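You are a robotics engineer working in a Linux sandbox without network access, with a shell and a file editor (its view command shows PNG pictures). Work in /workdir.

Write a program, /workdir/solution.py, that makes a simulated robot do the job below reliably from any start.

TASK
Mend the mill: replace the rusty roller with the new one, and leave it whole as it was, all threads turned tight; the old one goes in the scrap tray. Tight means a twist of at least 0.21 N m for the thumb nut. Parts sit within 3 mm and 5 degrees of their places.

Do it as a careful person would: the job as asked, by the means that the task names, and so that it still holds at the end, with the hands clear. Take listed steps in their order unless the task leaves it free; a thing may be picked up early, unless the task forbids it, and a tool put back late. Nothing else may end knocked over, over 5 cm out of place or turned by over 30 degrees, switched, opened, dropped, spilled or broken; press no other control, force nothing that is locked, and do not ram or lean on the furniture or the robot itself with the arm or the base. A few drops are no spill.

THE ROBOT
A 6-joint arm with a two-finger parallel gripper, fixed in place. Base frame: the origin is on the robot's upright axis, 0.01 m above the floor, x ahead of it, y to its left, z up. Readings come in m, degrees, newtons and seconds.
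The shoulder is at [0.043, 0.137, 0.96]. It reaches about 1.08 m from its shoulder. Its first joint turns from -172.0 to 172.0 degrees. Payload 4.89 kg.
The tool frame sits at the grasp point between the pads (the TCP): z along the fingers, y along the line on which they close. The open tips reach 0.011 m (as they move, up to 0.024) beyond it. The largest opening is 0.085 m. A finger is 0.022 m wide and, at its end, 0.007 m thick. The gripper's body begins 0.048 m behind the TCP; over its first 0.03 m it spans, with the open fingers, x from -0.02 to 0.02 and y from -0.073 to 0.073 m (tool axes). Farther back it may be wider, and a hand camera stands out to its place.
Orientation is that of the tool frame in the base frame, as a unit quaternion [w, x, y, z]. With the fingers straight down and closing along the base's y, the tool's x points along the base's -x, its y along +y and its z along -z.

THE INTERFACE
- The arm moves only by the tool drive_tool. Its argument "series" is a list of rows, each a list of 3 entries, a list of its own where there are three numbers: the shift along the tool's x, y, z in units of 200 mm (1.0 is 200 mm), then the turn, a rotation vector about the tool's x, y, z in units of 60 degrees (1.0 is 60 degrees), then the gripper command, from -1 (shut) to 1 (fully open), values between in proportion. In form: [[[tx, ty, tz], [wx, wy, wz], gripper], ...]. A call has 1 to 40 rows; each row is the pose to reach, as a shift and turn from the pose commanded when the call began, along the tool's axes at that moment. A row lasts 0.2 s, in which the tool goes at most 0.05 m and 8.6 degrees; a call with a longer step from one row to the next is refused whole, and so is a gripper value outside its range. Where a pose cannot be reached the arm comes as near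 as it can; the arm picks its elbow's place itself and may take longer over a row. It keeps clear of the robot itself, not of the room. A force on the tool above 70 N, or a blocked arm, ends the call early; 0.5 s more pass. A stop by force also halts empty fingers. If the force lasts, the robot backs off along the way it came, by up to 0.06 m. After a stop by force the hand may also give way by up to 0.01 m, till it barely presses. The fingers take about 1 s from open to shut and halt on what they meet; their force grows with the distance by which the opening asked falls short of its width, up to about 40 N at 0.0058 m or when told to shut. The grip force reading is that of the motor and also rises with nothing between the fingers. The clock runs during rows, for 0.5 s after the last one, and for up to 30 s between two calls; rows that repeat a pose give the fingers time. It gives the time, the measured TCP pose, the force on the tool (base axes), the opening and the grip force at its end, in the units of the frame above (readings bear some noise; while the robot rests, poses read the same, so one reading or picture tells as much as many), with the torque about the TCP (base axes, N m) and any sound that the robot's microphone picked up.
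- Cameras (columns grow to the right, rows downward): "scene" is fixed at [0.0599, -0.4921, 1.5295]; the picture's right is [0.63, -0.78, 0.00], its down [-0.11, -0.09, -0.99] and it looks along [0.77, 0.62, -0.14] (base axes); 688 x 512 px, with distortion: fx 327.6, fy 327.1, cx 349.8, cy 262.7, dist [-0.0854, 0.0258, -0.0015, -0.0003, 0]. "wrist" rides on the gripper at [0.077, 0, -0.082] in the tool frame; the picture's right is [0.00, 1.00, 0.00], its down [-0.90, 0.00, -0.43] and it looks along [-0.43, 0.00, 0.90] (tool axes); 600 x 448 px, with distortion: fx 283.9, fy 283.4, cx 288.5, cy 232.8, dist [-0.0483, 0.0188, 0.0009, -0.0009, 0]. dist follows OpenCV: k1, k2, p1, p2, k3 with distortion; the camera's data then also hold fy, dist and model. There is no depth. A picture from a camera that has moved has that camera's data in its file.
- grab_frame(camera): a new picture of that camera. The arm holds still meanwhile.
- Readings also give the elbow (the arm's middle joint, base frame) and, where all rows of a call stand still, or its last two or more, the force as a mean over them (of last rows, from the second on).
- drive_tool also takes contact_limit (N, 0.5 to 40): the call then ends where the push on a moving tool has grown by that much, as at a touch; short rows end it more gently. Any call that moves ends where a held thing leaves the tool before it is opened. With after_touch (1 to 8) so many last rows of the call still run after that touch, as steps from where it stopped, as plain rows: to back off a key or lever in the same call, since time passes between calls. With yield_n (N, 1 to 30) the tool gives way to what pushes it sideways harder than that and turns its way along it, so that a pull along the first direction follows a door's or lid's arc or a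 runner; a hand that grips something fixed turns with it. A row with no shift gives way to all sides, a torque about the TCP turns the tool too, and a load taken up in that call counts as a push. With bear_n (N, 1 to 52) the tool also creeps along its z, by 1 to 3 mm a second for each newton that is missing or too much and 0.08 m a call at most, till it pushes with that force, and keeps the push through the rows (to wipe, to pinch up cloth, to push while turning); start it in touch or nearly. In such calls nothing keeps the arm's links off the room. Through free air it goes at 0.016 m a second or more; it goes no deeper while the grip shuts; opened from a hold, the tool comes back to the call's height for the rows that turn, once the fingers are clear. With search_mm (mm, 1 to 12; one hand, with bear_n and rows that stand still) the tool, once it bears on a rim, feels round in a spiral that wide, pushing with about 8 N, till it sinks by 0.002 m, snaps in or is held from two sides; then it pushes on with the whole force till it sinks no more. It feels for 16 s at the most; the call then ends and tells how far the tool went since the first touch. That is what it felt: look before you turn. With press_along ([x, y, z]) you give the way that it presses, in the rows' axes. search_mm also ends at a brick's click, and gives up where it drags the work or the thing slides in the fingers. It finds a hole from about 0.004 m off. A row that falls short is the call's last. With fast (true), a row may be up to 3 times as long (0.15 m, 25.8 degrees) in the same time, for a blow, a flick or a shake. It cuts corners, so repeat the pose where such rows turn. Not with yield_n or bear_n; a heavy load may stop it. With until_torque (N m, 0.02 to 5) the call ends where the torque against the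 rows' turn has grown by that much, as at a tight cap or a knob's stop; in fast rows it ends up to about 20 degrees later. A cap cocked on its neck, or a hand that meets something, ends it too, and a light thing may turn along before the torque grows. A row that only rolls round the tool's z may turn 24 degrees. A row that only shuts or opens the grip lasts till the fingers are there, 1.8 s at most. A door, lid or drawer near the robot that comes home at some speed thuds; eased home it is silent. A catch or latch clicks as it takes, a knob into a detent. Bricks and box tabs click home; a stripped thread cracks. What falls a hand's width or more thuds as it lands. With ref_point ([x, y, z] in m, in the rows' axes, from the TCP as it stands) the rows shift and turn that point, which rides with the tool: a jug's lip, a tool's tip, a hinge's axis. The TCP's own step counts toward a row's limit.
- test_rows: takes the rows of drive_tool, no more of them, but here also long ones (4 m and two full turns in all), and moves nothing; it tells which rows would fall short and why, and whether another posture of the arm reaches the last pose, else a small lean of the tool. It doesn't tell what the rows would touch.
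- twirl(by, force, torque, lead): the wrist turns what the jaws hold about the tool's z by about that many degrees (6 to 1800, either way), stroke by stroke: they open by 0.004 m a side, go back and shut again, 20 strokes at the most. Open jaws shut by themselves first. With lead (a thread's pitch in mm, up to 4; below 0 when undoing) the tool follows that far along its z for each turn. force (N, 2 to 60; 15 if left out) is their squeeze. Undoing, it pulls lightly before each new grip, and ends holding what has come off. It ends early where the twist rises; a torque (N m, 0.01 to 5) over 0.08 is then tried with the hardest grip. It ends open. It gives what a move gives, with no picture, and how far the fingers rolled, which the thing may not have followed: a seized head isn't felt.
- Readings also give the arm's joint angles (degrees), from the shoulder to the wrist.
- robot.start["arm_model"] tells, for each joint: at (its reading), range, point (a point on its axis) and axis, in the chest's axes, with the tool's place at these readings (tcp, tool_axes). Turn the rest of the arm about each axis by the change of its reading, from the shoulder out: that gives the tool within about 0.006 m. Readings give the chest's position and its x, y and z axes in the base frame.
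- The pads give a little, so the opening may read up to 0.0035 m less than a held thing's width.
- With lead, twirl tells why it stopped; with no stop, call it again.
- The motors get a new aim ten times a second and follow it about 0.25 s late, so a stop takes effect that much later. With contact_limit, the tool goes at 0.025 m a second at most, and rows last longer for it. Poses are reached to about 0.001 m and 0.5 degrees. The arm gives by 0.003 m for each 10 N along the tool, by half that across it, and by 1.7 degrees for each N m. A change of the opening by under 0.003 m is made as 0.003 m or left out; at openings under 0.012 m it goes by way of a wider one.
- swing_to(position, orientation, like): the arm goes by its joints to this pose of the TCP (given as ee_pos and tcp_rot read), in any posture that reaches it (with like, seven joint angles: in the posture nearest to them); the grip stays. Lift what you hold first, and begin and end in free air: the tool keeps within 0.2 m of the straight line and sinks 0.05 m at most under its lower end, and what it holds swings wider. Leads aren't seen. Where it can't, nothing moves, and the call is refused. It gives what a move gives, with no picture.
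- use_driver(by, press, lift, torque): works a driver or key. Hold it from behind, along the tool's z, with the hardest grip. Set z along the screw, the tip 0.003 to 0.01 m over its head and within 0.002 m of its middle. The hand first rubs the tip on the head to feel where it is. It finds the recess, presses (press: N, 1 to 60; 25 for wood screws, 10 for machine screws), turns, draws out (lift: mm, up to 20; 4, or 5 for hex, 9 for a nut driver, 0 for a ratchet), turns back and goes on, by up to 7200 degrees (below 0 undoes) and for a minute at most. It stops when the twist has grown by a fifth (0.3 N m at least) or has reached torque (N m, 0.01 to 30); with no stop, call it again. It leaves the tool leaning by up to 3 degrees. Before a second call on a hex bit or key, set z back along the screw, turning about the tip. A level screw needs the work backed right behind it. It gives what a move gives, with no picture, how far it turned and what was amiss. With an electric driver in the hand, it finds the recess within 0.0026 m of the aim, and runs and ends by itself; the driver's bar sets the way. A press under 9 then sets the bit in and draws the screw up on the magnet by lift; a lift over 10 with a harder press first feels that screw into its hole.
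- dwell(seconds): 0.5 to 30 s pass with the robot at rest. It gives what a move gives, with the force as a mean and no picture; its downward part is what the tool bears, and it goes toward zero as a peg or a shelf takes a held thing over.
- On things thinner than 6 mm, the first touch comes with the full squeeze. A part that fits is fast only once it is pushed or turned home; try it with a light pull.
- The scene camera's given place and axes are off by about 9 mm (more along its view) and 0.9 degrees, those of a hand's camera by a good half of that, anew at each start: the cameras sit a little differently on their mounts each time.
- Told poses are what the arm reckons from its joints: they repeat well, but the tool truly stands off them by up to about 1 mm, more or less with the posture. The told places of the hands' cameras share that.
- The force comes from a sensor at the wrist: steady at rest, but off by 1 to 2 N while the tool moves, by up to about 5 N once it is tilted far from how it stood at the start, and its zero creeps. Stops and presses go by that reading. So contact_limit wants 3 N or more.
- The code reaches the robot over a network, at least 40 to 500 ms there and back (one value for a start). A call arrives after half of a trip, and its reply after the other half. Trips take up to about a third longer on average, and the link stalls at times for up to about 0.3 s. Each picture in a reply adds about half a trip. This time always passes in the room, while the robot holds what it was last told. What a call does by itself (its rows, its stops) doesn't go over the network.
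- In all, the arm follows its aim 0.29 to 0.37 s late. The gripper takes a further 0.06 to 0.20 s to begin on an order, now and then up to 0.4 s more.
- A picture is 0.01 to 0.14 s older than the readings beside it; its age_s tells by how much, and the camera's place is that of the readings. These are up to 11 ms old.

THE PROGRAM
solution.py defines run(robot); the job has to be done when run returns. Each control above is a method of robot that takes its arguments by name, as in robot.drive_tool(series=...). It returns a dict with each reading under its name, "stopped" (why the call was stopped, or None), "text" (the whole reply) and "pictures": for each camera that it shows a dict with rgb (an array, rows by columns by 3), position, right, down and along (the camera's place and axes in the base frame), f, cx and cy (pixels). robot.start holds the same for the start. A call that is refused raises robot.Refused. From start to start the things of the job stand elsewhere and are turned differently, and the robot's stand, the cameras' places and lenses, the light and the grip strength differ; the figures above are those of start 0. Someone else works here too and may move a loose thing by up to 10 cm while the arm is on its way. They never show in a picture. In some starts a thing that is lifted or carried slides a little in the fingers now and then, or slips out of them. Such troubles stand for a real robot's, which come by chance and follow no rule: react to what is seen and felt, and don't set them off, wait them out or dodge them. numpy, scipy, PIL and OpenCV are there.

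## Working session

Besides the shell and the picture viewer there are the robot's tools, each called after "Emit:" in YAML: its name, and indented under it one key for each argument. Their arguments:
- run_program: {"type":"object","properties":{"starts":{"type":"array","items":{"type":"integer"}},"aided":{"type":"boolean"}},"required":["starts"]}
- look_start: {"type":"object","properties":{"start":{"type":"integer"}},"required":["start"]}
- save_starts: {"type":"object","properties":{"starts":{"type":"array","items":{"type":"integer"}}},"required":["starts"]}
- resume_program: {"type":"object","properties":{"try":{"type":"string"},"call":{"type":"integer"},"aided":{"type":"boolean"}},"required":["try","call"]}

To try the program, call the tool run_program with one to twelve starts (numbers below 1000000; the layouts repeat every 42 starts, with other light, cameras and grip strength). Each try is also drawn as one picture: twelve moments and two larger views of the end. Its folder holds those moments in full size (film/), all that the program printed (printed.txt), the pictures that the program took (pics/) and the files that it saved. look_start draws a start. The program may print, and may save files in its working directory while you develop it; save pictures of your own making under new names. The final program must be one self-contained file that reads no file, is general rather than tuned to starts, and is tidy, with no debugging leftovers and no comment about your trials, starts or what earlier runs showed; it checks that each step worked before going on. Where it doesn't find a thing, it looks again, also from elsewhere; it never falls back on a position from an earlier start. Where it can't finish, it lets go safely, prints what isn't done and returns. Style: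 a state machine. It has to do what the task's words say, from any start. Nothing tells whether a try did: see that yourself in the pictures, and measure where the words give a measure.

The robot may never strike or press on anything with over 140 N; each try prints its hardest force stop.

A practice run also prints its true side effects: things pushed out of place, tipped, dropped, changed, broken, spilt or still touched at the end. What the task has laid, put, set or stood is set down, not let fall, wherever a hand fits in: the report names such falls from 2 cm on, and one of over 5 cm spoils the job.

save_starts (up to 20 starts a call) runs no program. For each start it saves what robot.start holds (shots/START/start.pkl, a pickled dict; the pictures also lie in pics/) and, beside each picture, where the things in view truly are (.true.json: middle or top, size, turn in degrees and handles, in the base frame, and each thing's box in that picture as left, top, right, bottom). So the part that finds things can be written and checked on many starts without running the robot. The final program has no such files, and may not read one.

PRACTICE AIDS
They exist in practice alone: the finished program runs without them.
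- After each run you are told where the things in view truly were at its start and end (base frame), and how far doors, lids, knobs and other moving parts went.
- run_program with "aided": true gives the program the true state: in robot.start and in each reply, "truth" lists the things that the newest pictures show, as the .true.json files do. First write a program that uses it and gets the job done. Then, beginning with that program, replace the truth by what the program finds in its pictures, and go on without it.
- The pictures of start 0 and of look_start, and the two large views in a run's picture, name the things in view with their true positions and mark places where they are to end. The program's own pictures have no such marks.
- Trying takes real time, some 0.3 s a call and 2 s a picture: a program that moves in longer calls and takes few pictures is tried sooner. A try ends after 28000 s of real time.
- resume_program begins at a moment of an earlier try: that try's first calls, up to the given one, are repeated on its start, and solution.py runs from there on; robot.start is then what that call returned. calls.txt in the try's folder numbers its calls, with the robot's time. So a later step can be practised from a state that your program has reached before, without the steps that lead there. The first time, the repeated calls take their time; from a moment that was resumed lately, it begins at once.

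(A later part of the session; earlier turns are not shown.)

```bash
cd /workdir && cat src/d_vision.py src/e_bench.py
```

```text
# ---------------------------------------------------------------- seeing

FINGER_COLOUR, TABLE_COLOUR = vec(1.05, 1.0, 0.95), vec(0.78, 1.0, 1.2)     # in neutral light


def sample(image, pixels, border=cv2.BORDER_CONSTANT, how=cv2.INTER_LINEAR):
    """Values of an image at pixel places of any array shape."""
    flat = np.clip(pixels.reshape(-1, 2), -9, 9999).astype(np.float32)
    count = len(flat)
    flat = np.pad(flat, ((0, 512 - count % 512), (0, 0))).reshape(-1, 512, 2)
    values = cv2.remap(image, flat, None, how, borderMode=border)
    return values.reshape(-1, *image.shape[2:])[:count].reshape(pixels.shape[:-1] + image.shape[2:])


class View:
    """A picture with its camera and what rides on the tool.

    `mount` corrects the camera's told place and lens; `gains` balance its colours.
    """

    def __init__(self, picture, riders, mount, gains=None):
        left, _, right = np.linalg.svd(np.array([picture['right'], picture['down'], picture['along']]).T)
        self.told = Pose(np.array(picture['position']) * 1000, left @ right)
        self.picture, self.riders = picture, riders
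        self.image = cv2.GaussianBlur(picture['rgb'].astype(np.float32), (0, 0), 0.7)
        self.size = vec(*self.image.shape[1::-1])
        self.ridges = {}
        self.remount(mount)
        self.sort_colours(FINGER_COLOUR / self.finger_colour() if gains is None else gains)

    def remount(self, mount):
        self.eye = self.told @ Pose(mount[:3], rot(mount[3:6]))
        self.focal = vec(self.picture['f'], self.picture.get('fy', self.picture['f'])) * (1 + mount[6] / 100)

    def finger_colour(self):
        hand, tool = self.riders[0]
        pixels = self.project(tool(hand.skin[hand.skin[:, 2] > -55, :3]))
        colours = sample(self.image, pixels[((pixels > 0) & (pixels < self.size - 1)).all(1)])
        return colours[colours.sum(1) <= np.percentile(colours.sum(1), 60)].mean(0) + 0.1

    def sort_colours(self, gains):
        balanced = self.image * np.float32(gains / gains.mean() / 255)
        hue, sat, value = cv2.split(cv2.cvtColor(balanced, cv2.COLOR_RGB2HSV))
        hue = wrap(hue - 120) + 120
        bright = np.percentile(value[:int(self.size[1] * 0.65)], 60)
        masks = dict(yellow=(hue > 35) & (hue < 75) & (sat > 0.4) & (value > 0.2),
                     red=(hue > -25) & (hue < 11) & (sat > 0.4) & (value > 0.1),
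                     brown=(hue > 8) & (hue < 40) & (sat > 0.2) & (value > 0.1),
                     table=(abs(hue - 210) < 22) & (sat > 0.2) & (value > 0.25 * bright),
                     dark=(value < 0.6 * bright) & (sat < 0.25),
                     steel=(sat < 0.2) & (value > 0.4 * bright))
        self.masks = {name: mask.astype(np.float32) for name, mask in masks.items()}

    def project(self, points):
        local = (points - self.eye.p) @ self.eye.R
        depth = np.maximum(local[..., 2], 1.0)
        x, y = np.clip(local[..., 0] / depth, -3, 3), np.clip(local[..., 1] / depth, -3, 3)
        k1, k2, p1, p2, k3 = self.picture.get('dist', np.zeros(5))
        r = x * x + y * y
        gain = 1 + r * (k1 + r * (k2 + r * k3))
        flat = np.stack([x * gain + 2 * p1 * x * y + p2 * (r + 2 * x * x),
                         y * gain + p1 * (r + 2 * y * y) + 2 * p2 * x * y], -1)
        return np.where(r[..., None] < 3, flat * self.focal + (self.picture['cx'], self.picture['cy']), -99.0)

    def swept(self, points, shifts):
        """The points' pixels under each of many small shifts."""
        pixels = self.project(points + np.vstack([np.eye(3), np.zeros(3)])[:, None]).astype(np.float32)
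        return pixels[3] + np.tensordot(np.float32(shifts), pixels[:3] - pixels[3], 1)

    def shows(self, points, covers=()):
        """Which points lie in the picture and behind neither the hand nor the covering things."""
        pixels = self.project(points)
        seen = ((pixels > 4) & (pixels < self.size - 5)).all(1)
        for shape, pose in [*self.riders, *covers]:
            back = pose.inv()
            seen[seen] = ~shape.hides(back(self.eye.p), back(points[seen]))
        return seen

    def edges_of(self, shape, pose, stride=1):
        """The edge samples that the shape turns to the camera."""
        eye, edges = pose.inv()(self.eye.p), shape.edges
        sight = eye - edges[:, :3]
        first, second = (sight * edges[:, 6:9]).sum(1) > 0, (sight * edges[:, 9:12]).sum(1) > 0
        across = np.linalg.norm(np.cross(unit(sight), edges[:, 3:6]), axis=1) > 0.25
        edges = edges[np.where(edges[:, 12] > 0, first != second, first | second) & across][::stride]
        return edges[~shape.hides(eye, edges[:, :3])]

    def skin_of(self, shape, pose):
        """The face samples that the shape turns to the camera, and their colours."""
        eye = pose.inv()(self.eye.p)
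        facing = (unit(eye - shape.skin[:, :3]) * shape.skin[:, 3:]).sum(1) > 0.45
        index = np.flatnonzero(facing & (shape.colours != 'mirror'))
        index = index[::max(1, len(index) // 60)]
        index = index[~shape.hides(eye, shape.skin[index, :3])]
        return shape.skin[index, :3], shape.colours[index]

    def outline(self, edges, pose):
        """Pixels of edge samples and the directions across them."""
        pixels = self.project(pose(edges[:, :3]))
        along = unit(self.project(pose(edges[:, :3] + 0.5 * edges[:, 3:6])) - pixels)
        return pixels, np.c_[along[:, 1], -along[:, 0]]

    def snap(self, pixels, across, reach):
        """The offset to the likeliest image edge across each sample, and its strength."""
        steps = np.arange(-np.ceil(1.6 * reach) - 1.5, np.ceil(1.6 * reach) + 1.6, 0.5)
        profile = sample(self.image, pixels[:, None] + steps[:, None] * across[:, None],
                         cv2.BORDER_REPLICATE, cv2.INTER_CUBIC)
        slope = np.linalg.norm(profile[:, 2:] - profile[:, :-2], axis=2)
        before, at, after = slope[:, :-2], slope[:, 1:-1], slope[:, 2:]
        merit = np.sqrt(at) * ((at >= before) & (at > after)) * np.exp(-0.5 * (steps[2:-2] / reach) ** 2)
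        best = np.arange(len(pixels)), merit.argmax(1)
        bend = np.minimum(before[best] - 2 * at[best] + after[best], -1e-6)
        offset = steps[2:-2][best[1]] + 0.25 * np.clip((before[best] - after[best]) / bend, -1, 1)
        return offset, np.where(merit[best] > 0, at[best], 0.0)

    def ridge_maps(self, blur):
        """For eight directions, how much more edge there is near each pixel than across them."""
        if blur not in self.ridges:
            dx, dy = (cv2.Sobel(self.image, -1, *order) / 8 for order in ((1, 0), (0, 1)))
            xx, yy, xy = (dx * dx).sum(2), (dy * dy).sum(2), (dx * dy).sum(2)
            strength, way = (xx + yy) / (xx + yy + 8.0 ** 2), np.arctan2(2 * xy, xx - yy)
            maps = [strength * (((1 + np.cos(way - k * np.pi / 4)) / 2) ** 4 - 0.2) for k in range(8)]
            self.ridges[blur] = np.array([cv2.GaussianBlur(m.astype(np.float32), (0, 0), blur) for m in maps])
        return self.ridges[blur]

    def likeness(self, shape, pose, shifts, covers=(), blur=1.5):
        """How well edges and colours agree with the shape at each shift of the pose, and what share shows."""
        edges = self.edges_of(shape, pose, stride=max(1, len(shape.edges) // 700))
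        skin, colours = self.skin_of(shape, pose)
        seen, bare = self.shows(pose(edges[:, :3]), covers), self.shows(pose(skin), covers)
        if seen.sum() < 8 or bare.sum() < 4:
            return np.zeros(len(shifts)), 0.0
        edges, skin, colours = edges[seen], skin[bare], colours[bare]
        across = self.outline(edges, pose)[1]
        way = np.round(np.arctan2(across[:, 1], across[:, 0]) * 8 / np.pi).astype(int) % 8
        pixels = np.clip(self.swept(pose(edges[:, :3]), shifts) + 0.5, 0, np.float32(self.size - 1)).astype(np.int32)
        lines = self.ridge_maps(blur)[way, pixels[..., 1], pixels[..., 0]].mean(1)
        pixels = self.swept(pose(skin), shifts)
        paint = sum(sample(self.masks[c], pixels[:, colours == c]).sum(1) for c in set(colours)) / len(skin)
        table = sample(self.masks['table'], pixels).mean(1)
        return np.maximum(lines, 0) * (1.2 + paint - table), float(seen.mean())


def likeness(views, shape, pose, covers=(), shifts=np.zeros((1, 3)), blur=1.5):
    """The agreement of several views with a shape; a thing that few views show counts for less."""
    scores = [view.likeness(shape, pose, shifts, covers, blur) for view in views]
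    return sum(score * share for score, share in scores) / (sum(share for _, share in scores) + 0.1 * len(views))


def matches(view, shape, pose, covers, reach):
    """Model points, the image edges found for them, the directions across these, and weights."""
    edges = view.edges_of(shape, pose)
    edges = edges[view.shows(pose(edges[:, :3]), covers)]
    if len(edges) == 0:
        return np.zeros((0, 3)), np.zeros((0, 2)), np.zeros((0, 2)), np.zeros(0)
    pixels, across = view.outline(edges, pose)
    offset, strength = view.snap(pixels, across, reach)
    return edges[:, :3], pixels + offset[:, None] * across, across, np.clip((strength - 3) / 12, 0, 1)


def misfit(view, pose, match):
    points, found, across, _ = match
    return ((view.project(pose(points)) - found) * across).sum(1)


def robust_step(errors_of, values, weights, spreads, scale):
    """Reweighted Gauss-Newton steps on pixel errors, with a prior of the given spreads round zero."""
    errors = errors_of(values)
    slopes = np.array([(errors_of(values + 0.02 * e) - errors) / 0.02 for e in np.eye(len(values))]).T
    prior, step = 1 / np.square(spreads), np.zeros(len(values))
    for _ in range(6):
        trust = weights / (1 + ((errors + slopes @ step) / scale) ** 2) ** 2 / max(scale, 0.7) ** 2
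        step = -np.linalg.solve(slopes.T * trust @ slopes + np.diag(prior), slopes.T @ (trust * errors) + prior * values)
    return values + step


def fit(views, shape, pose, spreads, covers=(), axes=np.eye(3), pivot=None, reaches=(5, 4, 3, 2, 1.5, 1.2, 1.2)):
    """Pulls a pose onto the pictures' edges; spreads give its freedom along and about the axes.

    Returns the pose and the share of its visible edges that lie on image edges.
    """
    pivot = pose(shape.middle) if pivot is None else pivot

    def moved(v):
        return pose.turned(axes @ v[3:], pivot).shifted(axes @ v[:3])

    def errors_of(v):
        return np.concatenate([misfit(view, moved(v), match) for view, match in zip(views, found)])

    values = np.zeros(6)
    for reach in reaches:
        found = [matches(view, shape, moved(values), covers, reach) for view in views]
        weights = np.concatenate([match[3] for match in found])
        if len(weights) < 10:
            return pose, 0.0
        values = robust_step(errors_of, values, weights, np.maximum(spreads, 1e-3), reach * 0.7)
    return moved(values), float(np.mean(weights * (abs(errors_of(values)) < 1.2)))


def calibrate(views, mill, mount, height_spread):
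    """Fits the mill's place and the camera's mount to views of the whole mill."""
    def state(v):
        for view in views:
            view.remount(v[4:])
        return mill.shifted(v[:3]).spun(v[3])

    def errors_of(v):
        pose = state(v)
        return np.concatenate([misfit(view, pose @ seat, match) for view, seat, match in found])

    values, spreads = np.r_[np.zeros(4), mount], [30, 30, height_spread, 10, 5, 5, 5, 0.6, 0.6, 0.6, 0.3]
    for reach in (9, 7, 5, 3, 2, 1.5, 1.2, 1.2):
        pose, found = state(values), []
        for name in ('bridge', 'frame', *STUDS):
            shape, seat = SHAPES[name], SEATS[name]
            covers = [(SHAPES[other], pose @ SEATS[other]) for other in SEATS if other != name]
            found += [(view, seat, matches(view, shape, pose @ seat, covers, reach)) for view in views]
        weights = np.concatenate([match[3] for _, _, match in found])
        values = robust_step(errors_of, values, weights, spreads, reach * 0.7)
    agreement = float(np.mean(weights * (abs(errors_of(values)) < 1.2)))
    return state(values), values[4:], agreement


def ground_grid(frame, xs, ys, z, cell):
    x, y = np.meshgrid(np.arange(*xs, cell), np.arange(*ys, cell))
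    return frame(np.stack([x, y, np.full(x.shape, float(z))], -1))


def spot_mill(views):
    """The merit and rough pose of the likeliest yellow bridge over a red base."""
    lead = views[0]
    yellow = cv2.morphologyEx(lead.masks['yellow'].astype(np.uint8), cv2.MORPH_OPEN, np.ones((3, 3)))
    count, _, stats, centres = cv2.connectedComponentsWithStats(yellow)
    plate = np.array([(x, y, 6.0) for x in np.linspace(-100, 100, 21) for y in (-24, -8, 8, 24)])
    plate = plate[np.hypot(abs(plate[:, 0]) - 88, plate[:, 1]) > 18]
    rim = np.array([(x, y, 0.0) for x in np.linspace(-110, 110, 12) for y in (-42, 42)]
                   + [(x, y, 0.0) for x in (-117, 117) for y in np.linspace(-28, 28, 8)])
    nuts = np.array([(x + dx, dy, 18.0) for x in (-88, 88) for dx in (-7, 7) for dy in (-7, 7)])
    base = np.array([(x, y, -105.0) for x in np.linspace(-100, 100, 9) for y in (-52, -30, 0, 30, 52)])
    blurred = [{name: cv2.GaussianBlur(view.masks[name], (0, 0), 2) for name in ('yellow', 'red', 'dark')}
               for view in views]

    def merit(places, yaw):
        def share(colour, points):
            spots = points @ rot(Z * yaw).T + places[:, None]
            return np.mean([sample(soft[colour], view.project(spots)).mean(1) for view, soft in zip(views, blurred)], 0)
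        score = (share('yellow', plate) - share('yellow', rim) + 0.3 * share('dark', nuts)
                 + 0.5 * np.minimum(share('red', base), 0.6))
        return score * ((places[:, 2] > BENCH_RANGE[0]) & (places[:, 2] < BENCH_RANGE[1]))

    best = (0.0, Pose())
    offsets = ground_grid(Pose(), (-72, 73), (-72, 73), 0, 12).reshape(-1, 3)
    for blob in sorted(range(1, count), key=lambda k: -stats[k, 4])[:4]:
        ray = lead.eye.R @ np.r_[(centres[blob] - (lead.picture['cx'], lead.picture['cy'])) / lead.focal, 1]
        if stats[blob, 4] < 60 or ray[2] > -0.2:
            continue
        places = np.vstack([lead.eye.p + ray / ray[2] * (z - lead.eye.p[2]) + offsets
                            for z in np.arange(BENCH_RANGE[0] + 12, BENCH_RANGE[1], 25)])
        scores = np.array([merit(places, yaw) for yaw in range(0, 180, 10)])
        turn, place = np.unravel_index(scores.argmax(), scores.shape)
        first = np.r_[places[place], turn * 10]
        found = minimize(lambda v: -merit(v[None, :3], v[3])[0], first, method='Nelder-Mead',
                         options=dict(initial_simplex=first + np.vstack([np.zeros(4), 8 * np.eye(4)]), xatol=0.5))
        if -found.fun > best[0]:
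            best = (-found.fun, Pose(found.x[:3]).spun(found.x[3]))
    return best


# ---------------------------------------------------------------- what stands where

CELL = 5.0
CHART_X, CHART_Y = (-600, 700), (-450, 450)
CLEAR_LIKENESS = {NEW_ROLLER: 0.45, DRIVE_ROLLER: 0.45, RUSTY_ROLLER: 0.35, TRAY: 0.8, STAND: 1.0,
                  BRIDGE: 1.0, CRANK: 0.8, NUT: 0.8}
FOUND, SURE = 0.6, 0.9              # merits: shares of the likeness of a clear sight


def disc(diameter):
    cells = int(diameter / CELL) // 2 * 2 + 1
    return cv2.getStructuringElement(cv2.MORPH_ELLIPSE, (cells, cells))


def opened(mask, diameter):
    return cv2.morphologyEx(mask.astype(np.uint8), cv2.MORPH_OPEN, disc(diameter)) > 0


def depth_inside(mask):
    return cv2.distanceTransform(mask.astype(np.uint8), cv2.DIST_L2, 5) * CELL


class Bench:
    """The poses of the known things, and a chart of the table top and of the clutter on it."""

    def __init__(self, mill):
        self.mill, self.floor = mill, mill.p[2] + TABLE
        self.poses = {name: mill @ seat for name, seat in SEATS.items()}
        self.seated = set(SEATS)
        self.grid = ground_grid(mill, CHART_X, CHART_Y, TABLE, CELL)
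        self.top = np.ones(self.grid.shape[:2], bool)
        self.clutter = self.inland = np.zeros(self.top.shape, np.float32)

    def things(self, *skip):
        return [(SHAPES[name], pose) for name, pose in self.poses.items() if name not in skip]

    def seat(self, name):
        return self.mill @ SEATS['rusty roller' if name == 'new roller' else name]

    def loose(self):
        return [name for name in self.poses if name not in self.seated]

    def mounted(self, name):
        """True if a part of the mill stands in line with its seat, be it home or not."""
        if name in ('stand', 'tray'):
            return False
        error = self.seat(name).inv() @ self.poses[name]
        return norm(error.p[:2]) < 8 and error.p[2] > -4 and error.tilt < 20

    def height_of(self, name):
        """How far over the table a thing's lowest point is."""
        return self.poses[name](SHAPES[name].corners)[:, 2].min() - self.floor

    def place_of(self, name):
        """The spot on the table under a thing's middle."""
        return vec(*self.poses[name](SHAPES[name].middle)[:2], self.floor)

    def skyline(self):
        """The height that clears every loose thing, wherever someone may have put it."""
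        tops = [self.poses[name](SHAPES[name].corners)[:, 2].max() for name in self.loose() if self.height_of(name) < 40]
        return max(tops, default=self.floor + 140) + 12

    def cells(self, points):
        return (self.mill.inv()(points)[..., :2] - (CHART_X[0], CHART_Y[0])) / CELL

    def from_edge(self, points):
        """How far inside the table's edge the points lie."""
        return sample(self.inland, self.cells(points))

    def colour_gains(self, views):
        """The white balance that gives the table round the mill its colour in neutral light."""
        ring = ground_grid(self.mill, (-280, 280), (-160, 100), TABLE, 15).reshape(-1, 3)
        colours = [sample(view.image, view.project(ring[view.shows(ring, self.things())])) for view in views]
        return TABLE_COLOUR / np.median(np.vstack(colours), 0)

    def votes(self, views, height, *skip):
        """For each cell at this height, how many views see table through it, and how many something unknown."""
        points = self.grid + Z * height
        bare = taken = 0.0
        for view in views:
            behind = view.eye.p + (points - view.eye.p) * (view.eye.p[2] - self.floor) / (view.eye.p[2] - points[0, 0, 2])
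            shown = view.shows(behind.reshape(-1, 3), self.things(*skip)).reshape(self.top.shape).astype(np.uint8)
            if height:
                shown &= sample(np.uint8(self.top), self.cells(behind))
            shown = cv2.erode(shown, disc(25))
            table = sample(view.masks['table'], view.project(points))
            bare, taken = bare + shown * table, taken + shown * (1 - table)
        return bare, taken

    def chart(self, views, least):
        """Charts the table top.  Unknown things at least so wide count as clutter that rises steeply to the back."""
        bare, taken = self.votes(views, 0)
        _, labels, stats, _ = cv2.connectedComponentsWithStats(opened(bare > taken, 25).astype(np.uint8))
        table = np.zeros(labels.shape, np.uint8)
        cv2.fillConvexPoly(table, cv2.convexHull(cv2.findNonZero(np.uint8(labels == 1 + stats[1:, 4].argmax()))), 1)
        blocked = opened((taken >= bare) & (self.free_radius(np.ones_like(table)) > 30), least)
        self.top, self.inland = (table > 0) & ~blocked, depth_inside(table)
        behind_edge = np.maximum.accumulate(self.inland > 15)
        rise = np.zeros(blocked.shape, np.float32)
        for row in range(1, len(blocked)):
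            rise[row] = (rise[row - 1] + 3 * CELL) * (blocked[row] & behind_edge[row])
        self.clutter = cv2.dilate(np.minimum(rise, 300), disc(35))

    def free_radius(self, area, *skip):
        """For each cell, the distance to the nearest known thing or to the area's edge."""
        free = area.astype(np.uint8)
        for shape, pose in self.things(*skip):
            cv2.fillConvexPoly(free, cv2.convexHull(np.round(self.cells(pose(shape.corners))).astype(np.int32)), 0)
        return depth_inside(free)

    def strangers(self, views, height, least, *skip):
        """Places on the table over which something unknown and at least so wide shows at this height, the stoutest first."""
        bare, taken = self.votes(views, height, *skip)
        odd = (taken > 2.5 * bare + 0.5 + (height > 50)) & (depth_inside(self.top) > 10)
        stout = cv2.GaussianBlur(depth_inside(odd), (0, 0), 1)
        places = []
        while stout.max() > least / 2 and len(places) < 16:
            row, column = np.unravel_index(stout.argmax(), stout.shape)
            places.append(self.grid[row, column])
            cv2.circle(stout, (int(column), int(row)), int(40 / CELL), 0, -1)
        return places

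    def landings(self, name, near):
        """Spots on the table and on other things where a part may lie that has fallen near this place."""
        spots = [self.poses[other](spot) for other in self.poses if other != name for spot in LEDGES.get(other, ())]
        return ([spot for spot in spots if norm((spot - near)[:2]) < 250]
                + [near + (x, y, 0) for x in (-64, 0, 64) for y in (-64, 0, 64)])

    def rounds(self, near, shoulder):
        """The place itself, then spots in widening circles on the part of the table that is in reach."""
        spots = [near + rot(Z * angle)[:, 0] * radius for radius, step in ((250, 60), (500, 36))
                 for angle in range(0, 360, step)]
        return [near] + [spot for spot in spots
                         if sample(np.uint8(self.top), self.cells(spot)) and norm(spot - shoulder) < 1100]

    def find(self, name, views, hints=()):
        """The best fit of a resting thing, near the hints or where something unknown shows: pose and merit."""
        shape, covers = SHAPES[name], self.things(name)
        shifts = ground_grid(Pose(), (-32, 33), (-32, 33), 0, 4).reshape(-1, 3)
        best, places = (None, 0.0), {}
        for turn, yaws, play in RESTS[shape]:
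            height = 98 if 'roller' in name and turn[2, 2] > 0.9 else 10
            if height not in places:
                places[height] = [(place, self.best_views(views, place, covers))
                                  for place in [*hints, *self.strangers(views, height, 6, name)]]
            guesses = []
            for place, near in places[height]:
                for yaw in yaws:
                    pose = resting(shape, rot(Z * yaw) @ turn, place)
                    scores = likeness(near[:3], shape, pose, covers, shifts, blur=2.0)
                    guesses.append((scores.max(), pose.shifted(shifts[scores.argmax()]), near))
            guesses.sort(key=lambda guess: -guess[0])
            for _, pose, near in [guess for guess in guesses[:40] if self.can_rest(name, guess[1], 8)][:4]:
                pose = self.settle(name, near, self.settle(name, near, pose, play), play)
                merit = self.merit(name, near, pose)
                if merit > best[1] + 0.01 * play and self.can_rest(name, pose, 5):
                    best = (pose, merit)
            if best[1] > SURE and shape is not NUT:
                break
        return best

    def can_rest(self, name, pose, slack):
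        """True if a thing at this pose neither floats nor cuts into another."""
        room = self.clearance([(SHAPES[name], pose)], (name,), clutter=False)
        return room > -slack and min(room, pose(SHAPES[name].corners)[:, 2].min() - self.floor) < slack

    def merit(self, name, views, pose):
        return float(likeness(views, SHAPES[name], pose, self.things(name), blur=1.0)[0]) / CLEAR_LIKENESS[SHAPES[name]]

    def settle(self, name, views, pose, play):
        """Fits a resting thing; a lying roller is tried at several turns of its teeth."""
        shape = SHAPES[name]
        if abs(wrap(pose.tilt, 180)) < 4:
            pose = pose.turned(rotvec(aligning(pose.axis, Z * pose.axis[2])), pose(shape.middle))
        height = pose(shape.corners)[:, 2].min() - self.floor
        if height < 3:
            pose = pose.raised(-height)
        rolls = 'roller' in name and pose.tilt > 20
        fits = [fit(views, shape, pose.spun(spin), [5, 5, play / 2 + (height > 3) / 2, play, play, 8], self.things(name))
                for spin in ((0, 10, -10) if rolls else (0,))]
        return max(fits, key=lambda found: found[1])[0]

    def bush_rise(self, views, at):
        """How far a bush stands up out of the seated bridge."""
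        covers = self.things('bridge')
        home = fit(views, BRIDGE, self.mill, [2, 2, 2, 0, 0, 1], covers)[0] @ Pose([*at, 0])
        fits = [fit(views, BUSH, home.raised(rise), [0.5, 0.5, 4, 0, 0, 0], covers, reaches=(3, 2, 1.5, 1.2))
                for rise in (0, 3, 6, 9)]
        return max(fits, key=lambda found: found[1])[0].p[2] - home.p[2]

    @staticmethod
    def best_views(views, place, covers):
        probes = place + vec(*[(x, y, z) for x in (-30, 0, 30) for y in (-30, 0, 30) for z in (10, 60)])
        return sorted(views, key=lambda view: norm(view.eye.p - place) - 600 * view.shows(probes, covers).mean())[:4]

    def parking(self, name, turns, shoulder):
        """Poses for putting a part aside, the best first: on free table top, far from its edge, near the seat."""
        shape, free = SHAPES[name], self.free_radius(self.top, name)
        spots, options = self.grid[::4, ::4].reshape(-1, 3), []
        handy = (0.25 * np.minimum(self.from_edge(spots), 280)
                 - 0.4 * np.maximum(np.linalg.norm((spots - shoulder)[:, :2], axis=1) - 830, 0)
                 - 0.3 * np.linalg.norm((spots - self.seat(name).p)[:, :2], axis=1))
        for rank, turn in enumerate(turns):
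            pose = resting(shape, turn, np.zeros(3))
            margin = sample(free, self.cells(spots[:, None] + pose(np.vstack([shape.cloud[::9], shape.corners[::3]]))))
            merit = np.minimum(margin.min(1), 50) + handy - 0.5 * rank
            options += [(merit[k], pose.shifted(spots[k])) for k in np.flatnonzero(margin.min(1) > 20)]
        poses = [pose for _, pose in sorted(options, key=lambda option: -option[0])]
        return poses[:100] + poses[100:3000:11]

    def distance(self, points, skip, cap):
        """The least distance from the points to the table, the clutter and the known things."""
        least = (points[:, 2] - self.floor - sample(self.clutter, self.cells(points))).min()
        return min([least] + [shape.distance(pose.inv()(points), cap).min() for shape, pose in self.things(*skip)])

    def clearance(self, bodies, skip=(), cap=30.0, clutter=True):
        """The least distance from the bodies to the clutter and to the known things, up to the cap."""
        least = cap
        for shape, pose in bodies:
            cloud = pose(shape.cloud)
            heights = sample(self.clutter, self.cells(cloud))
            if clutter and heights.any():
                least = min(least, (cloud[:, 2] - self.floor - heights)[heights > 0].min())
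            for other, place in self.things(*skip):
                if norm(pose(shape.middle) - place(other.middle)) < shape.radius + other.radius + cap:
                    least = min(least, gap(shape, pose, other, place, cap))
        return float(least)


def gap(shape, pose, other, place, cap=30.0):
    """The distance between two shapes, up to the cap."""
    between = place.inv() @ pose
    least = other.distance(between(shape.cloud), cap).min()
    return least if least >= cap else min(least, shape.distance(between.inv()(other.cloud), cap).min())
```

```bash
cd /workdir && cat src/f_worker.py
```

```text
# ---------------------------------------------------------------- handling

Grip = namedtuple('Grip', 'pose width opening cost')        # pose: the tool in the part's frame
WEIGHTS = {NUT: 0.1, CRANK: 1.3, BRIDGE: 5.3, NEW_ROLLER: 7.0, RUSTY_ROLLER: 7.0}
JOINT_RADIUS = 60.0
PADS = Z * 12                                               # where the pads bear, in the tool frame
CARRY_HEIGHT = 45.0                                         # of a load over the table
AMPLE = 12.0                                                # room round the hand at a grip
PROBES = [(0, 0), (1, 0), (-1, 0), (0, 1), (0, -1), (2, 0), (-2, 0), (1, 1), (-1, -1), (1, -1), (-1, 1)]
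# For parts that have tumbled: where the fingers can pinch them (middle, direction, width), and how to put them down.
PINCHES = {NUT: [(Z * 2.5, rot(Z * angle)[:, 0], 29.2) for angle in range(0, 360, 30)],
           CRANK: [(at, side * way, width) for at, way, width in ((vec(77, 0, 62), X, 26), (vec(0, 0, 16), Y, 24))
                   for side in (1, -1)],
           BRIDGE: [(X * x, side * Y, 58) for x in (0, -17, 17) for side in (1, -1)]}
SIDES = {NUT: [rot(Y * 90) @ rot(Z * angle) for angle in range(0, 360, 30)], CRANK: [rot(X * 90), rot(X * -90)]}
BITES = [(0, 9), (4, 6), (-4, 6), (6.5, 4), (-6.5, 4), (8, 2.5), (-8, 2.5)]     # a pinch's place across and up the pads


def journal_grips(name, pose):
    """Grips from above on a standing roller's journal."""
    grips = []
    for lean in (0, 15, -15, 25, -25, 35, -35, 45):
        depth = (11.5 - 11 * np.sin(np.radians(abs(lean)))) / np.cos(np.radians(lean))
        grips += [Grip(Pose(Z * 125, down(heading, lean)).backed(tip_reach(12) - depth), 12, 30, abs(lean) / 8)
                  for heading in range(0, 360, 15)]
    return grips


def body_grips(name, pose):
    """Grips across a roller's body at its centre of weight, from above where it lies."""
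    over = bearing(pose.R[2] if pose.tilt > 20 else -pose.p @ pose.R)
    sides = {0: 0, 15: 2, -15: 2} if pose.tilt > 20 else {side: abs(side) / 60 for side in range(-120, 121, 20)}
    return [Grip(Pose(Z * 55, down(over + side + 180 * (lean > 0), lean)).backed(11), 40.5, opening,
                 cost + (abs(lean) - 55) / 10 + (60 - opening) / 4)
            for lean in (55, -55, 65, -65) for opening in (60, 52) for side, cost in sides.items()]


def plain_grips(name, pose):
    """Grips from above on a nut, the crank or the bridge."""
    if name == 'crank':
        return [Grip(Pose(Z * 27.5, down(heading)), 24, 45, cost) for heading, cost in ((180, 0), (0, 8))]
    if name == 'bridge':
        return [Grip(Pose([x, 0, 16], down(heading)), 58, 75, cost)
                for x, heading, cost in ((-17, 0, 0), (17, 180, 2), (17, 0, 6), (-17, 180, 6))]
    outward = bearing(pose.p) - pose.yaw
    return [Grip(Pose(Z * 18, down(outward + side)), 29.2, 45, abs(side) / 60) for side in range(-90, 91, 30)]


def stays_above(shape, turn, tool, width):
    """True if the hand, at `tool` in the part's frame, keeps off the table with the part resting at this turn."""
    tool = resting(shape, turn, np.zeros(3)) @ tool
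    return (angle_between(tool.axis, -Z) < 68 and tool(CAMERA_BODY.corners)[:, 2].min() > 14
            and tool(hand_shape(width).corners)[:, 2].min() > 0.7)


def slanted_grips(name, pose):
    """Grips with which a tumbled part can be put down upright or, if it lies upside down, at least on its side."""
    shape, grips = SHAPES[name], []
    turns = [RESTS[shape][0][0]] + (SIDES.get(shape, []) if pose.tilt > 110 else [])
    for (middle, closing, width), angle in product(PINCHES[shape], range(0, 360, 10)):
        along = rot(closing * angle) @ Z
        axes = np.c_[np.cross(closing, along), closing, along]
        for across, depth in BITES if pose.R[2] @ along < -0.3 else []:
            tool = Pose(middle - axes @ (across, 0, tip_reach(width) - depth), axes)
            fits = stays_above(shape, pose.R, tool, width) and [stays_above(shape, turn, tool, width) for turn in turns]
            if fits and any(fits):
                cost = (9 - depth) + angle_between(pose.R @ along, -Z) / 30 + 20 * (not fits[0])
                grips.append(Grip(tool, width, width + 16, cost))
    return grips


class Worker:
    """The arm at the bench: it looks, travels, picks up and puts down."""

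    def __init__(self, robot):
        self.arm = Arm(robot)
        self.mount, self.gains, self.bench = np.zeros(7), None, None
        self.held = self.grip = self.taken_from = None
        self.hold = self.seen_hold = None                   # the held part in the tool frame, as reckoned and as seen

    # -- moving about

    def load(self, tool):
        return [(SHAPES[self.held], tool @ self.hold)] if self.held else []

    def lowest(self, tool):
        bodies = [(hand_shape(self.arm.width), tool), (CAMERA_BODY, tool)] + self.load(tool)
        return min(pose(shape.corners)[:, 2].min() for shape, pose in bodies)

    def room(self, tool, opening, load=(), skip=()):
        """The clearance round the arm with the tool at this pose; far below zero if it is out of reach."""
        if not self.arm.kin.reaches(tool):
            return -99.0
        hand, floor = hand_shape(opening), self.bench.floor
        if min(pose(shape.corners)[:, 2].min() for shape, pose in [(hand, tool), *load]) < floor - 0.5:
            return -50.0
        joints = self.bench.distance(self.arm.kin.solve(tool)['chain'][1:], skip, JOINT_RADIUS + 30) - JOINT_RADIUS
        return min(joints, tool(CAMERA_BODY.corners)[:, 2].min() - floor - 10,
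                   self.bench.clearance([(CAMERA_BODY, tool)], skip, 40) - 10,
                   self.bench.clearance([(hand, tool), *load], skip))

    def within_reach(self, pose):
        """The pose, moved in or out till the arm reaches it."""
        inward = unit((self.arm.kin.origin - pose.p) * (1, 1, 0))
        shifts = sorted(range(-150, 400, 10), key=abs)
        return next((pose.shifted(inward * s) for s in shifts if self.arm.kin.reaches(pose.shifted(inward * s))), pose)

    def route_to(self, goal):
        """The lowest way up, across and down to the goal that leaves ample room; None if there is none.

        A load is rather carried round a thing than over it, so that it would not fall far.
        """
        start, best = self.arm.aim, (1.0, None)
        low, wanted = max(start.p[2], goal.p[2]), 14 if self.held else 22
        heights = np.arange(low, max(low + 1, self.bench.mill.p[2] + 270), 12 if self.held else 25)
        for height, detour in product(heights, (0, 40, -40, 80, -80) if self.held else (0,)):
            up, over = self.within_reach(start.at_height(height)), self.within_reach(goal.at_height(height))
            aside, ahead = detour * unit(np.cross(over.p - up.p, Z)), 0.1 * (over.p - up.p)
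            corners = [up.shifted(aside + ahead), over.shifted(aside - ahead)] if detour else []
            if all(self.bench.from_edge(corner.p) > 80 for corner in corners):
                route = [start, up, *corners, over, goal]
                best = max(best, (self.route_merit(route, wanted, best[0]), route), key=lambda option: option[0])
            if best[0] >= wanted:
                break
        return best[1]

    def route_merit(self, route, wanted, to_beat):
        """The least room along a route, with an allowance near its ends; crossing low counts against it."""
        legs = [self.arm.path(a, b, 15, 12) for a, b in zip(route, route[1:])]
        across, merit = sum(legs[1:-1], []), wanted
        if len(across) > 4:
            level = self.bench.floor + CARRY_HEIGHT if self.held else self.bench.skyline()
            merit += min(min(self.lowest(pose) for pose in across) - level, 0) / 10
        for pose in across + legs[0] + legs[-1]:
            if merit <= to_beat:
                break
            room = self.room(pose, self.arm.width, self.load(pose))
            from_end = min(norm(pose.p - end.p) + norm(rotvec(pose.R @ end.R.T)) for end in (route[0], route[-1]))
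            merit = min(merit, room + max(0.0, wanted + 3 - 0.2 * from_end) if room > 1 or from_end < 8 else room)
        return merit

    def travel(self, goal):
        route = self.route_to(goal)
        if route is None:
            raise Trouble('there is no free way for the arm')
        for pose in route[1:]:
            change = self.arm.aim.inv() @ pose
            if norm(change.p) > 0.5 or norm(rotvec(change.R)) > 0.3:
                self.arm.go(pose, 15 if self.held or pose is goal else 28)

    # -- looking

    def see(self):
        tool = self.arm.pose
        return View(self.arm.picture(), [(hand_shape(self.arm.width), tool)] + self.load(tool), self.mount, self.gains)

    def sight_lines(self, target):
        """Tool axes for looking, each with the direction in which the target is to lie; a held part only turns."""
        if not self.held:
            return [(down(heading, max(0, slant - 16)), down(heading, slant)[:, 2])
                    for slant in (8, 28, 45) for heading in bearing(target) + np.arange(-135, 136, 45)]
        turned = [rot(Z * angle) @ self.arm.aim.R for angle in range(0, 360, 45)]
        return [(axes, min((axes @ unit([up, side, 1]) for up in (0, -0.4)), key=lambda sight: sight[2]))
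                for axes in turned for side in (-0.5, 0.5)]

    def inspect(self, target, earlier=(), nearest=200, skip=()):
        """A new view of the target, from a side that the earlier views don't have."""
        probes = target + vec(*[(x, y, 0) for x in (-25, 0, 25) for y in (-25, 0, 25)])
        things, skyline, options = self.bench.things(*skip), self.bench.skyline(), []
        for axes, sight in self.sight_lines(target):
            tools = [Pose(target - d * sight - axes @ CAMERA_AT, axes) for d in range(nearest, 520, 40)]
            tool = next((t for t in tools if self.lowest(t) > skyline and self.arm.kin.reaches(t, 15, 160)
                         and self.room(t, self.arm.width, self.load(t)) > 20), None)
            if tool is not None:
                eye = tool(CAMERA_AT)
                hidden = np.any([s.hides(p.inv()(eye), p.inv()(probes)) for s, p in things + self.load(tool)], 0)
                novelty = min([angle_between(sight, target - view.eye.p) for view in earlier] + [32])
                options.append((2 * novelty - 100 * hidden.mean() - 0.1 * norm(target - eye)
                                - 0.3 * angle_between(sight, -Z) - 0.05 * norm(rotvec(axes @ self.arm.aim.R.T)), tool))
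        for _, tool in sorted(options, key=lambda option: -option[0])[:6]:
            if self.route_to(tool):
                self.travel(tool)
                return self.see()
        raise Trouble('there is no place to look from')

    def two_views(self, name, target, earlier=(), nearest=200):
        if not self.held and self.arm.opening < 70 and self.room(self.arm.aim, 85) > 8:
            self.arm.jaws(85)
        first = self.inspect(target, earlier, nearest, (name,))
        return [first, self.inspect(target, [*earlier, first], nearest, (name,))]

    def confirm(self, name, views):
        """True if the views show the thing about where it was; its pose is then refined."""
        bench, pose = self.bench, self.bench.poses[name]
        found = bench.settle(name, views, pose, 2.0 * (pose.tilt > 4))
        if bench.merit(name, views, found) < FOUND:
            return False
        bench.poses[name] = found
        return True

    def unmoved(self, name, view):
        """True if the one view shows the thing just where it was."""
        bench, pose = self.bench, self.bench.poses[name]
        found = bench.settle(name, [view], pose, 0.0)
        return norm((found.p - pose.p)[:2]) < 3 and bench.merit(name, [view], found) > 0.7 * FOUND

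    def locate(self, name):
        """Looks at a loose thing from two sides, and searches for it if it isn't where it was."""
        views = self.two_views(name, self.bench.poses[name](SHAPES[name].middle))
        if not self.confirm(name, views):
            self.search(name, views)
        return self.bench.poses[name]

    def search(self, name, views=()):
        """Looks for a thing round its last place, then farther and farther off; what may be it is viewed closely."""
        bench, shape, last = self.bench, SHAPES[name], self.bench.place_of(name)
        for place in bench.rounds(last, self.arm.kin.origin):
            views = [*views, *self.two_views(name, place, views[-2:], 320)]
            pose, merit = bench.find(name, views, bench.landings(name, last) if place is last else ())
            if merit > 0.6 * FOUND:
                views += self.two_views(name, pose(shape.middle), views[-2:])
                pose, merit = bench.find(name, views, [vec(*pose(shape.middle)[:2], pose(shape.corners)[:, 2].min())])
            if merit > FOUND:
                bench.poses[name] = pose
                return
        raise Trouble('the %s is not to be seen' % name)

    def all_as_known(self, view, place):
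        """Checks the loose things round a place; false if one of them has been moved."""
        bench = self.bench
        odd = [spot for spot in bench.strangers([view], 10, 16) if norm((spot - place)[:2]) < 200]
        doubtful = [name for name in bench.loose() if any(norm(bench.place_of(name) - spot) < 260 for spot in odd)
                    or self.held and norm((bench.place_of(name) - place)[:2]) < 40]
        moved = [name for name in doubtful if not self.unmoved(name, view)]
        shifts = [norm(bench.poses[name].p - self.locate(name).p) for name in moved]
        return max(shifts, default=0.0) < 4

    # -- picking up

    def best_place(self, name, hold, opening, poses):
        """The room for the hand and the pose: the first of a part's poses with ample room, else the one with most."""
        best = (-99.0, None)
        for pose in poses:
            tool, room = pose @ hold.inv(), AMPLE
            for check in (tool, tool.backed(45), tool.raised(35)):
                if room > max(best[0], 0):
                    room = min(room, self.room(check, opening, skip=(name,)))
            if room > best[0] and self.arm.kin.reaches(tool, roll=165):
                best = (room, pose)
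            if best[0] >= AMPLE:
                break
        return best

    def choose(self, name, pose, grips, places=None):
        """The grip with most room, both at the pose and at one of `places(hold)`; None if none will do."""
        best = (-np.inf, None)
        for grip in sorted(grips(name, pose), key=lambda g: g.cost):
            if best[0] >= AMPLE - grip.cost:
                break
            hold = grip.pose.inv()
            room = self.best_place(name, hold, grip.opening, [pose])[0]
            if places and room > 1 and room - grip.cost > best[0]:
                room = min(room, self.best_place(name, hold, grip.opening, places(hold))[0])
            if room > 1 and room - grip.cost > best[0]:
                best = (room - grip.cost, grip)
        return best[1]

    def reach_for(self, name, grips, places=None):
        """Brings the open fingers round a part, with the best of its `grips(name, pose)`."""
        arm, bench = self.arm, self.bench
        loose = name not in bench.seated
        for attempt in range(5):
            if loose:
                self.locate(name)
            grip = self.choose(name, bench.poses[name], grips, places)
            if grip is None:
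                raise Trouble('the hand has no room at the ' + name)
            tool = bench.poses[name] @ grip.pose
            if self.room(arm.aim, grip.opening) < 15:
                arm.go(self.within_reach(arm.aim.raised(20)), 10)
            arm.jaws(grip.opening)
            if not self.approach(tool.backed(45), tool.p) or loose and not self.unmoved(name, self.see()):
                continue
            arm.go(tool.backed(36), 8, within=0.5)
            touched = arm.feel(tool, step=4)
            if norm(arm.pose.p - tool.p) < 2 or not touched:
                arm.go(arm.pose.raised(0.7) if touched else tool, within=0.5)
                self.grip = grip
                return
            arm.go(arm.pose.backed(norm(tool.backed(45).p - arm.pose.p)), 8)
        raise Trouble('the fingers do not get round the ' + name)

    def approach(self, tool, place):
        """Travels to the pose.  If that is down among the loose things, it first looks; false if these have moved."""
        level = self.bench.skyline()
        if self.held:
            level = min(level, max(self.lowest(self.arm.aim) - 3, self.bench.floor + CARRY_HEIGHT + 5))
        depth = level - self.lowest(tool)
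        if depth > 0:
            self.travel(self.within_reach(tool.raised(depth + 3)))
            if not self.all_as_known(self.see(), place):
                return False
        self.travel(tool)
        return True

    def take(self, name):
        """Shuts the fingers on the part and notes how it looks in them."""
        arm = self.arm
        arm.jaws(0)
        if abs(arm.width - self.grip.width) > 3.5:
            arm.jaws(self.grip.opening)
            raise Trouble('the fingers did not shut on the ' + name)
        self.bench.seated.discard(name)
        self.taken_from = self.bench.poses.pop(name)
        hold = arm.pose.inv() @ self.taken_from
        self.held, arm.held_width = name, arm.width
        self.hold = hold.shifted(-Y * hold(self.grip.pose(PADS))[1])
        self.seen_hold = self.sight_hold(self.hold, False)[0]

    def sight_hold(self, hold, slid):
        """How the part seems to sit in the fingers, near `hold` or, if it may have `slid`, farther off."""
        view, tool, shape = self.see(), self.arm.pose, SHAPES[self.held]
        view.riders = view.riders[:1]
        pads, covers = tool(PADS), self.bench.things()
        guesses = [(tool @ hold, 0.5)]
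        if slid:
            shifts = vec(*[(x, 0, z) for x in range(-10, 11) for z in range(-6, 15)]) @ tool.R.T
            tilted = [(tool @ hold).turned(tool.R[:, 1] * tilt, pads) for tilt in range(-21, 22, 3)]
            scores = np.array([likeness([view], shape, pose, covers, shifts, 2.0) for pose in tilted])
            guesses += [(tilted[k].shifted(shifts[scores[k].argmax()]), 3.0) for k in np.argsort(-scores.max(1))[:3]]
            guesses.append((tool @ hold, 3.0))
        found = [fit([view], shape, guess, [play, 0.7, play, 0.3, play, play if 'roller' in self.held else 0.5],
                     covers, tool.R, pads, (8, 6, 4, 3, 2, 1.5, 1.5))[0] for guess, play in guesses]
        merits = [self.bench.merit(self.held, [view], pose) for pose in found]
        slides = [tool.inv() @ pose @ hold.inv() for pose in found]
        best = int(np.argmax([merit - 0.02 * norm(slide(PADS) - PADS) - 0.01 * norm(rotvec(slide.R))
                              for merit, slide in zip(merits, slides)]))
        before, after = tool(hold(shape.cloud)), found[best](shape.cloud)
        plain = np.linalg.norm(view.project(after) - view.project(before), axis=1).mean() > 1.5
        if slid and not (plain and np.linalg.norm(after - before, axis=1).max() > 1 and merits[best] > 0.5 * FOUND):
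            return hold, merits[best]
        return slides[best] @ hold, merits[best]

    def check_hold(self):
        """Allows for any slide of the part since it was last seen in the fingers."""
        seen = self.sight_hold(self.seen_hold, True)[0]
        self.hold, self.seen_hold = seen @ self.seen_hold.inv() @ self.hold, seen

    def lift(self, height):
        """Raises the part just taken; if it sticks, it is left where it was."""
        arm, name, start = self.arm, self.held, self.arm.aim
        if arm.feel(start.raised(height), limit=25, step=4):
            arm.feel(start, limit=40)
            self.release()
            raise Trouble('the %s does not come away' % name)

    # -- putting down

    def tool_for(self, pose):
        return pose @ self.hold.inv()

    def carry(self, places, height):
        """Brings the held part to this height over the best of its `places(hold)`, and gives that place."""
        for attempt in range(4):
            room, pose = self.best_place(self.held, self.hold, self.grip.opening, places(self.hold))
            if room < 0:
                break
            if self.approach(self.tool_for(pose.raised(height + 12)), pose(SHAPES[self.held].middle)):
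                self.check_hold()
                self.arm.go(self.tool_for(pose.raised(height)), 6, within=0.4)
                return pose
        raise Trouble('there is no free place for the ' + self.held)

    def release(self):
        arm = self.arm
        self.bench.poses[self.held], self.held = arm.pose @ self.hold, None
        arm.jaws(self.grip.opening)
        arm.go(self.within_reach(arm.pose.backed(45)), 8)

    def let_go(self, hanging):
        """Lets the support take the part's weight, opens and backs away."""
        self.arm.ease(hanging + WEIGHTS[SHAPES[self.held]] + 0.5)
        self.release()

    def set_down(self, pose):
        """Lowers the held part till it rests at the pose, and lets go."""
        arm, goal = self.arm, self.tool_for(pose)
        hanging = arm.weigh()
        if not arm.feel(goal.raised(-8), limit=4) or arm.pose.p[2] > goal.p[2] + 6:
            arm.go(arm.pose.raised(20), 8)
            raise Trouble('the %s did not come to rest where it should' % self.held)
        self.let_go(hanging)

    def table_places(self, name, turn=np.eye(3), yaws=(0,)):
        return self.bench.parking(name, [rot(Z * yaw) @ turn for yaw in yaws], self.arm.kin.origin)

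    def park(self):
        """Puts the held part aside on the table: upright if the grip allows it, else on its side."""
        name, shape, tool = self.held, SHAPES[self.held], self.grip.pose
        turns = [RESTS[shape][0][0]] + SIDES.get(shape, [])
        turn = next((turn for turn in turns if stays_above(shape, turn, tool, self.grip.width)), turns[0])
        yaws = bearing(self.arm.pose.R[:, 1]) - bearing(turn @ tool.R[:, 1]) + vec(0, 45, -45, 90, -90, 135, -135, 180)
        self.set_down(self.carry(lambda hold: self.table_places(name, turn, yaws), 14))

    def insert(self, seat, entry, pace=0.0, twist=0.0, slack=2.5):
        """Lowers the held part from `entry` onto the seat, and gives the upward force while it still hung free.

        Where it catches, it is jiggled, then tried `pace` aside and `twist` turned; with no pace, it feels round in a spiral.
        """
        arm, height = self.arm, entry + 3
        hanging = arm.weigh()
        for count, (ahead, aside) in enumerate(PROBES if pace else PROBES[:4]):
            if count % 3 == 1:
                self.check_hold()
            side = unit(arm.pose.R[:, 1] * (1, 1, 0))
            goal = self.tool_for(seat.spun(twist * (0, 1, -1)[count % 3]))
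            goal = goal.shifted(pace * (ahead * np.cross(side, Z) + aside * side))
            arm.go(goal.raised(height), 6, within=0.4)
            touched = arm.feel(goal.raised(-slack - 4), limit=3.5, step=1.2)
            sinking = touched
            while sinking and arm.pose.p[2] - goal.p[2] > slack:
                sinking = (arm.press(4, 0.6 * pace) if pace else arm.press(6, search_mm=5)) > 2
            height = arm.pose.p[2] - goal.p[2]
            if touched and abs(height) < slack:
                return hanging
            height = height + 3 if height > 0 else entry + 3
            arm.go(arm.pose.at_height(goal.p[2] + height), 6)
        arm.go(self.tool_for(seat.raised(entry + 15)), 6)
        raise Trouble('the %s does not go onto its seat' % self.held)

    # -- after a trouble

    def get_clear(self):
        """Backs out and rises by feel, till hand and load are in free air."""
        arm = self.arm
        arm.aim = arm.pose
        for step in range(10):
            if self.room(arm.aim, arm.width, self.load(arm.aim)) > 15 and self.lowest(arm.aim) > self.bench.floor + 40:
                break
            goal = arm.aim.raised(20) if self.held or step > 1 else arm.aim.backed(20)
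            arm.feel(self.within_reach(goal), limit=20, step=5)

    def find_fallen(self):
        """Finds the part that has slipped out: back where it was taken from, on its seat, or somewhere below."""
        bench, name, last = self.bench, self.held, self.arm.pose @ self.hold
        shape, self.held, self.arm.held_width = SHAPES[name], None, 0.0
        near = [pose for pose in (self.taken_from, bench.seat(name)) if norm((pose.p - last.p)[:2]) < 12]
        fallen = resting(shape, last.R, vec(*last(shape.middle)[:2], bench.floor))
        bench.poses[name] = (near + [fallen])[0]
        self.get_clear()
        if near and self.confirm(name, self.two_views(name, near[0](shape.middle))):
            return
        bench.poses[name] = fallen
        self.search(name)
```

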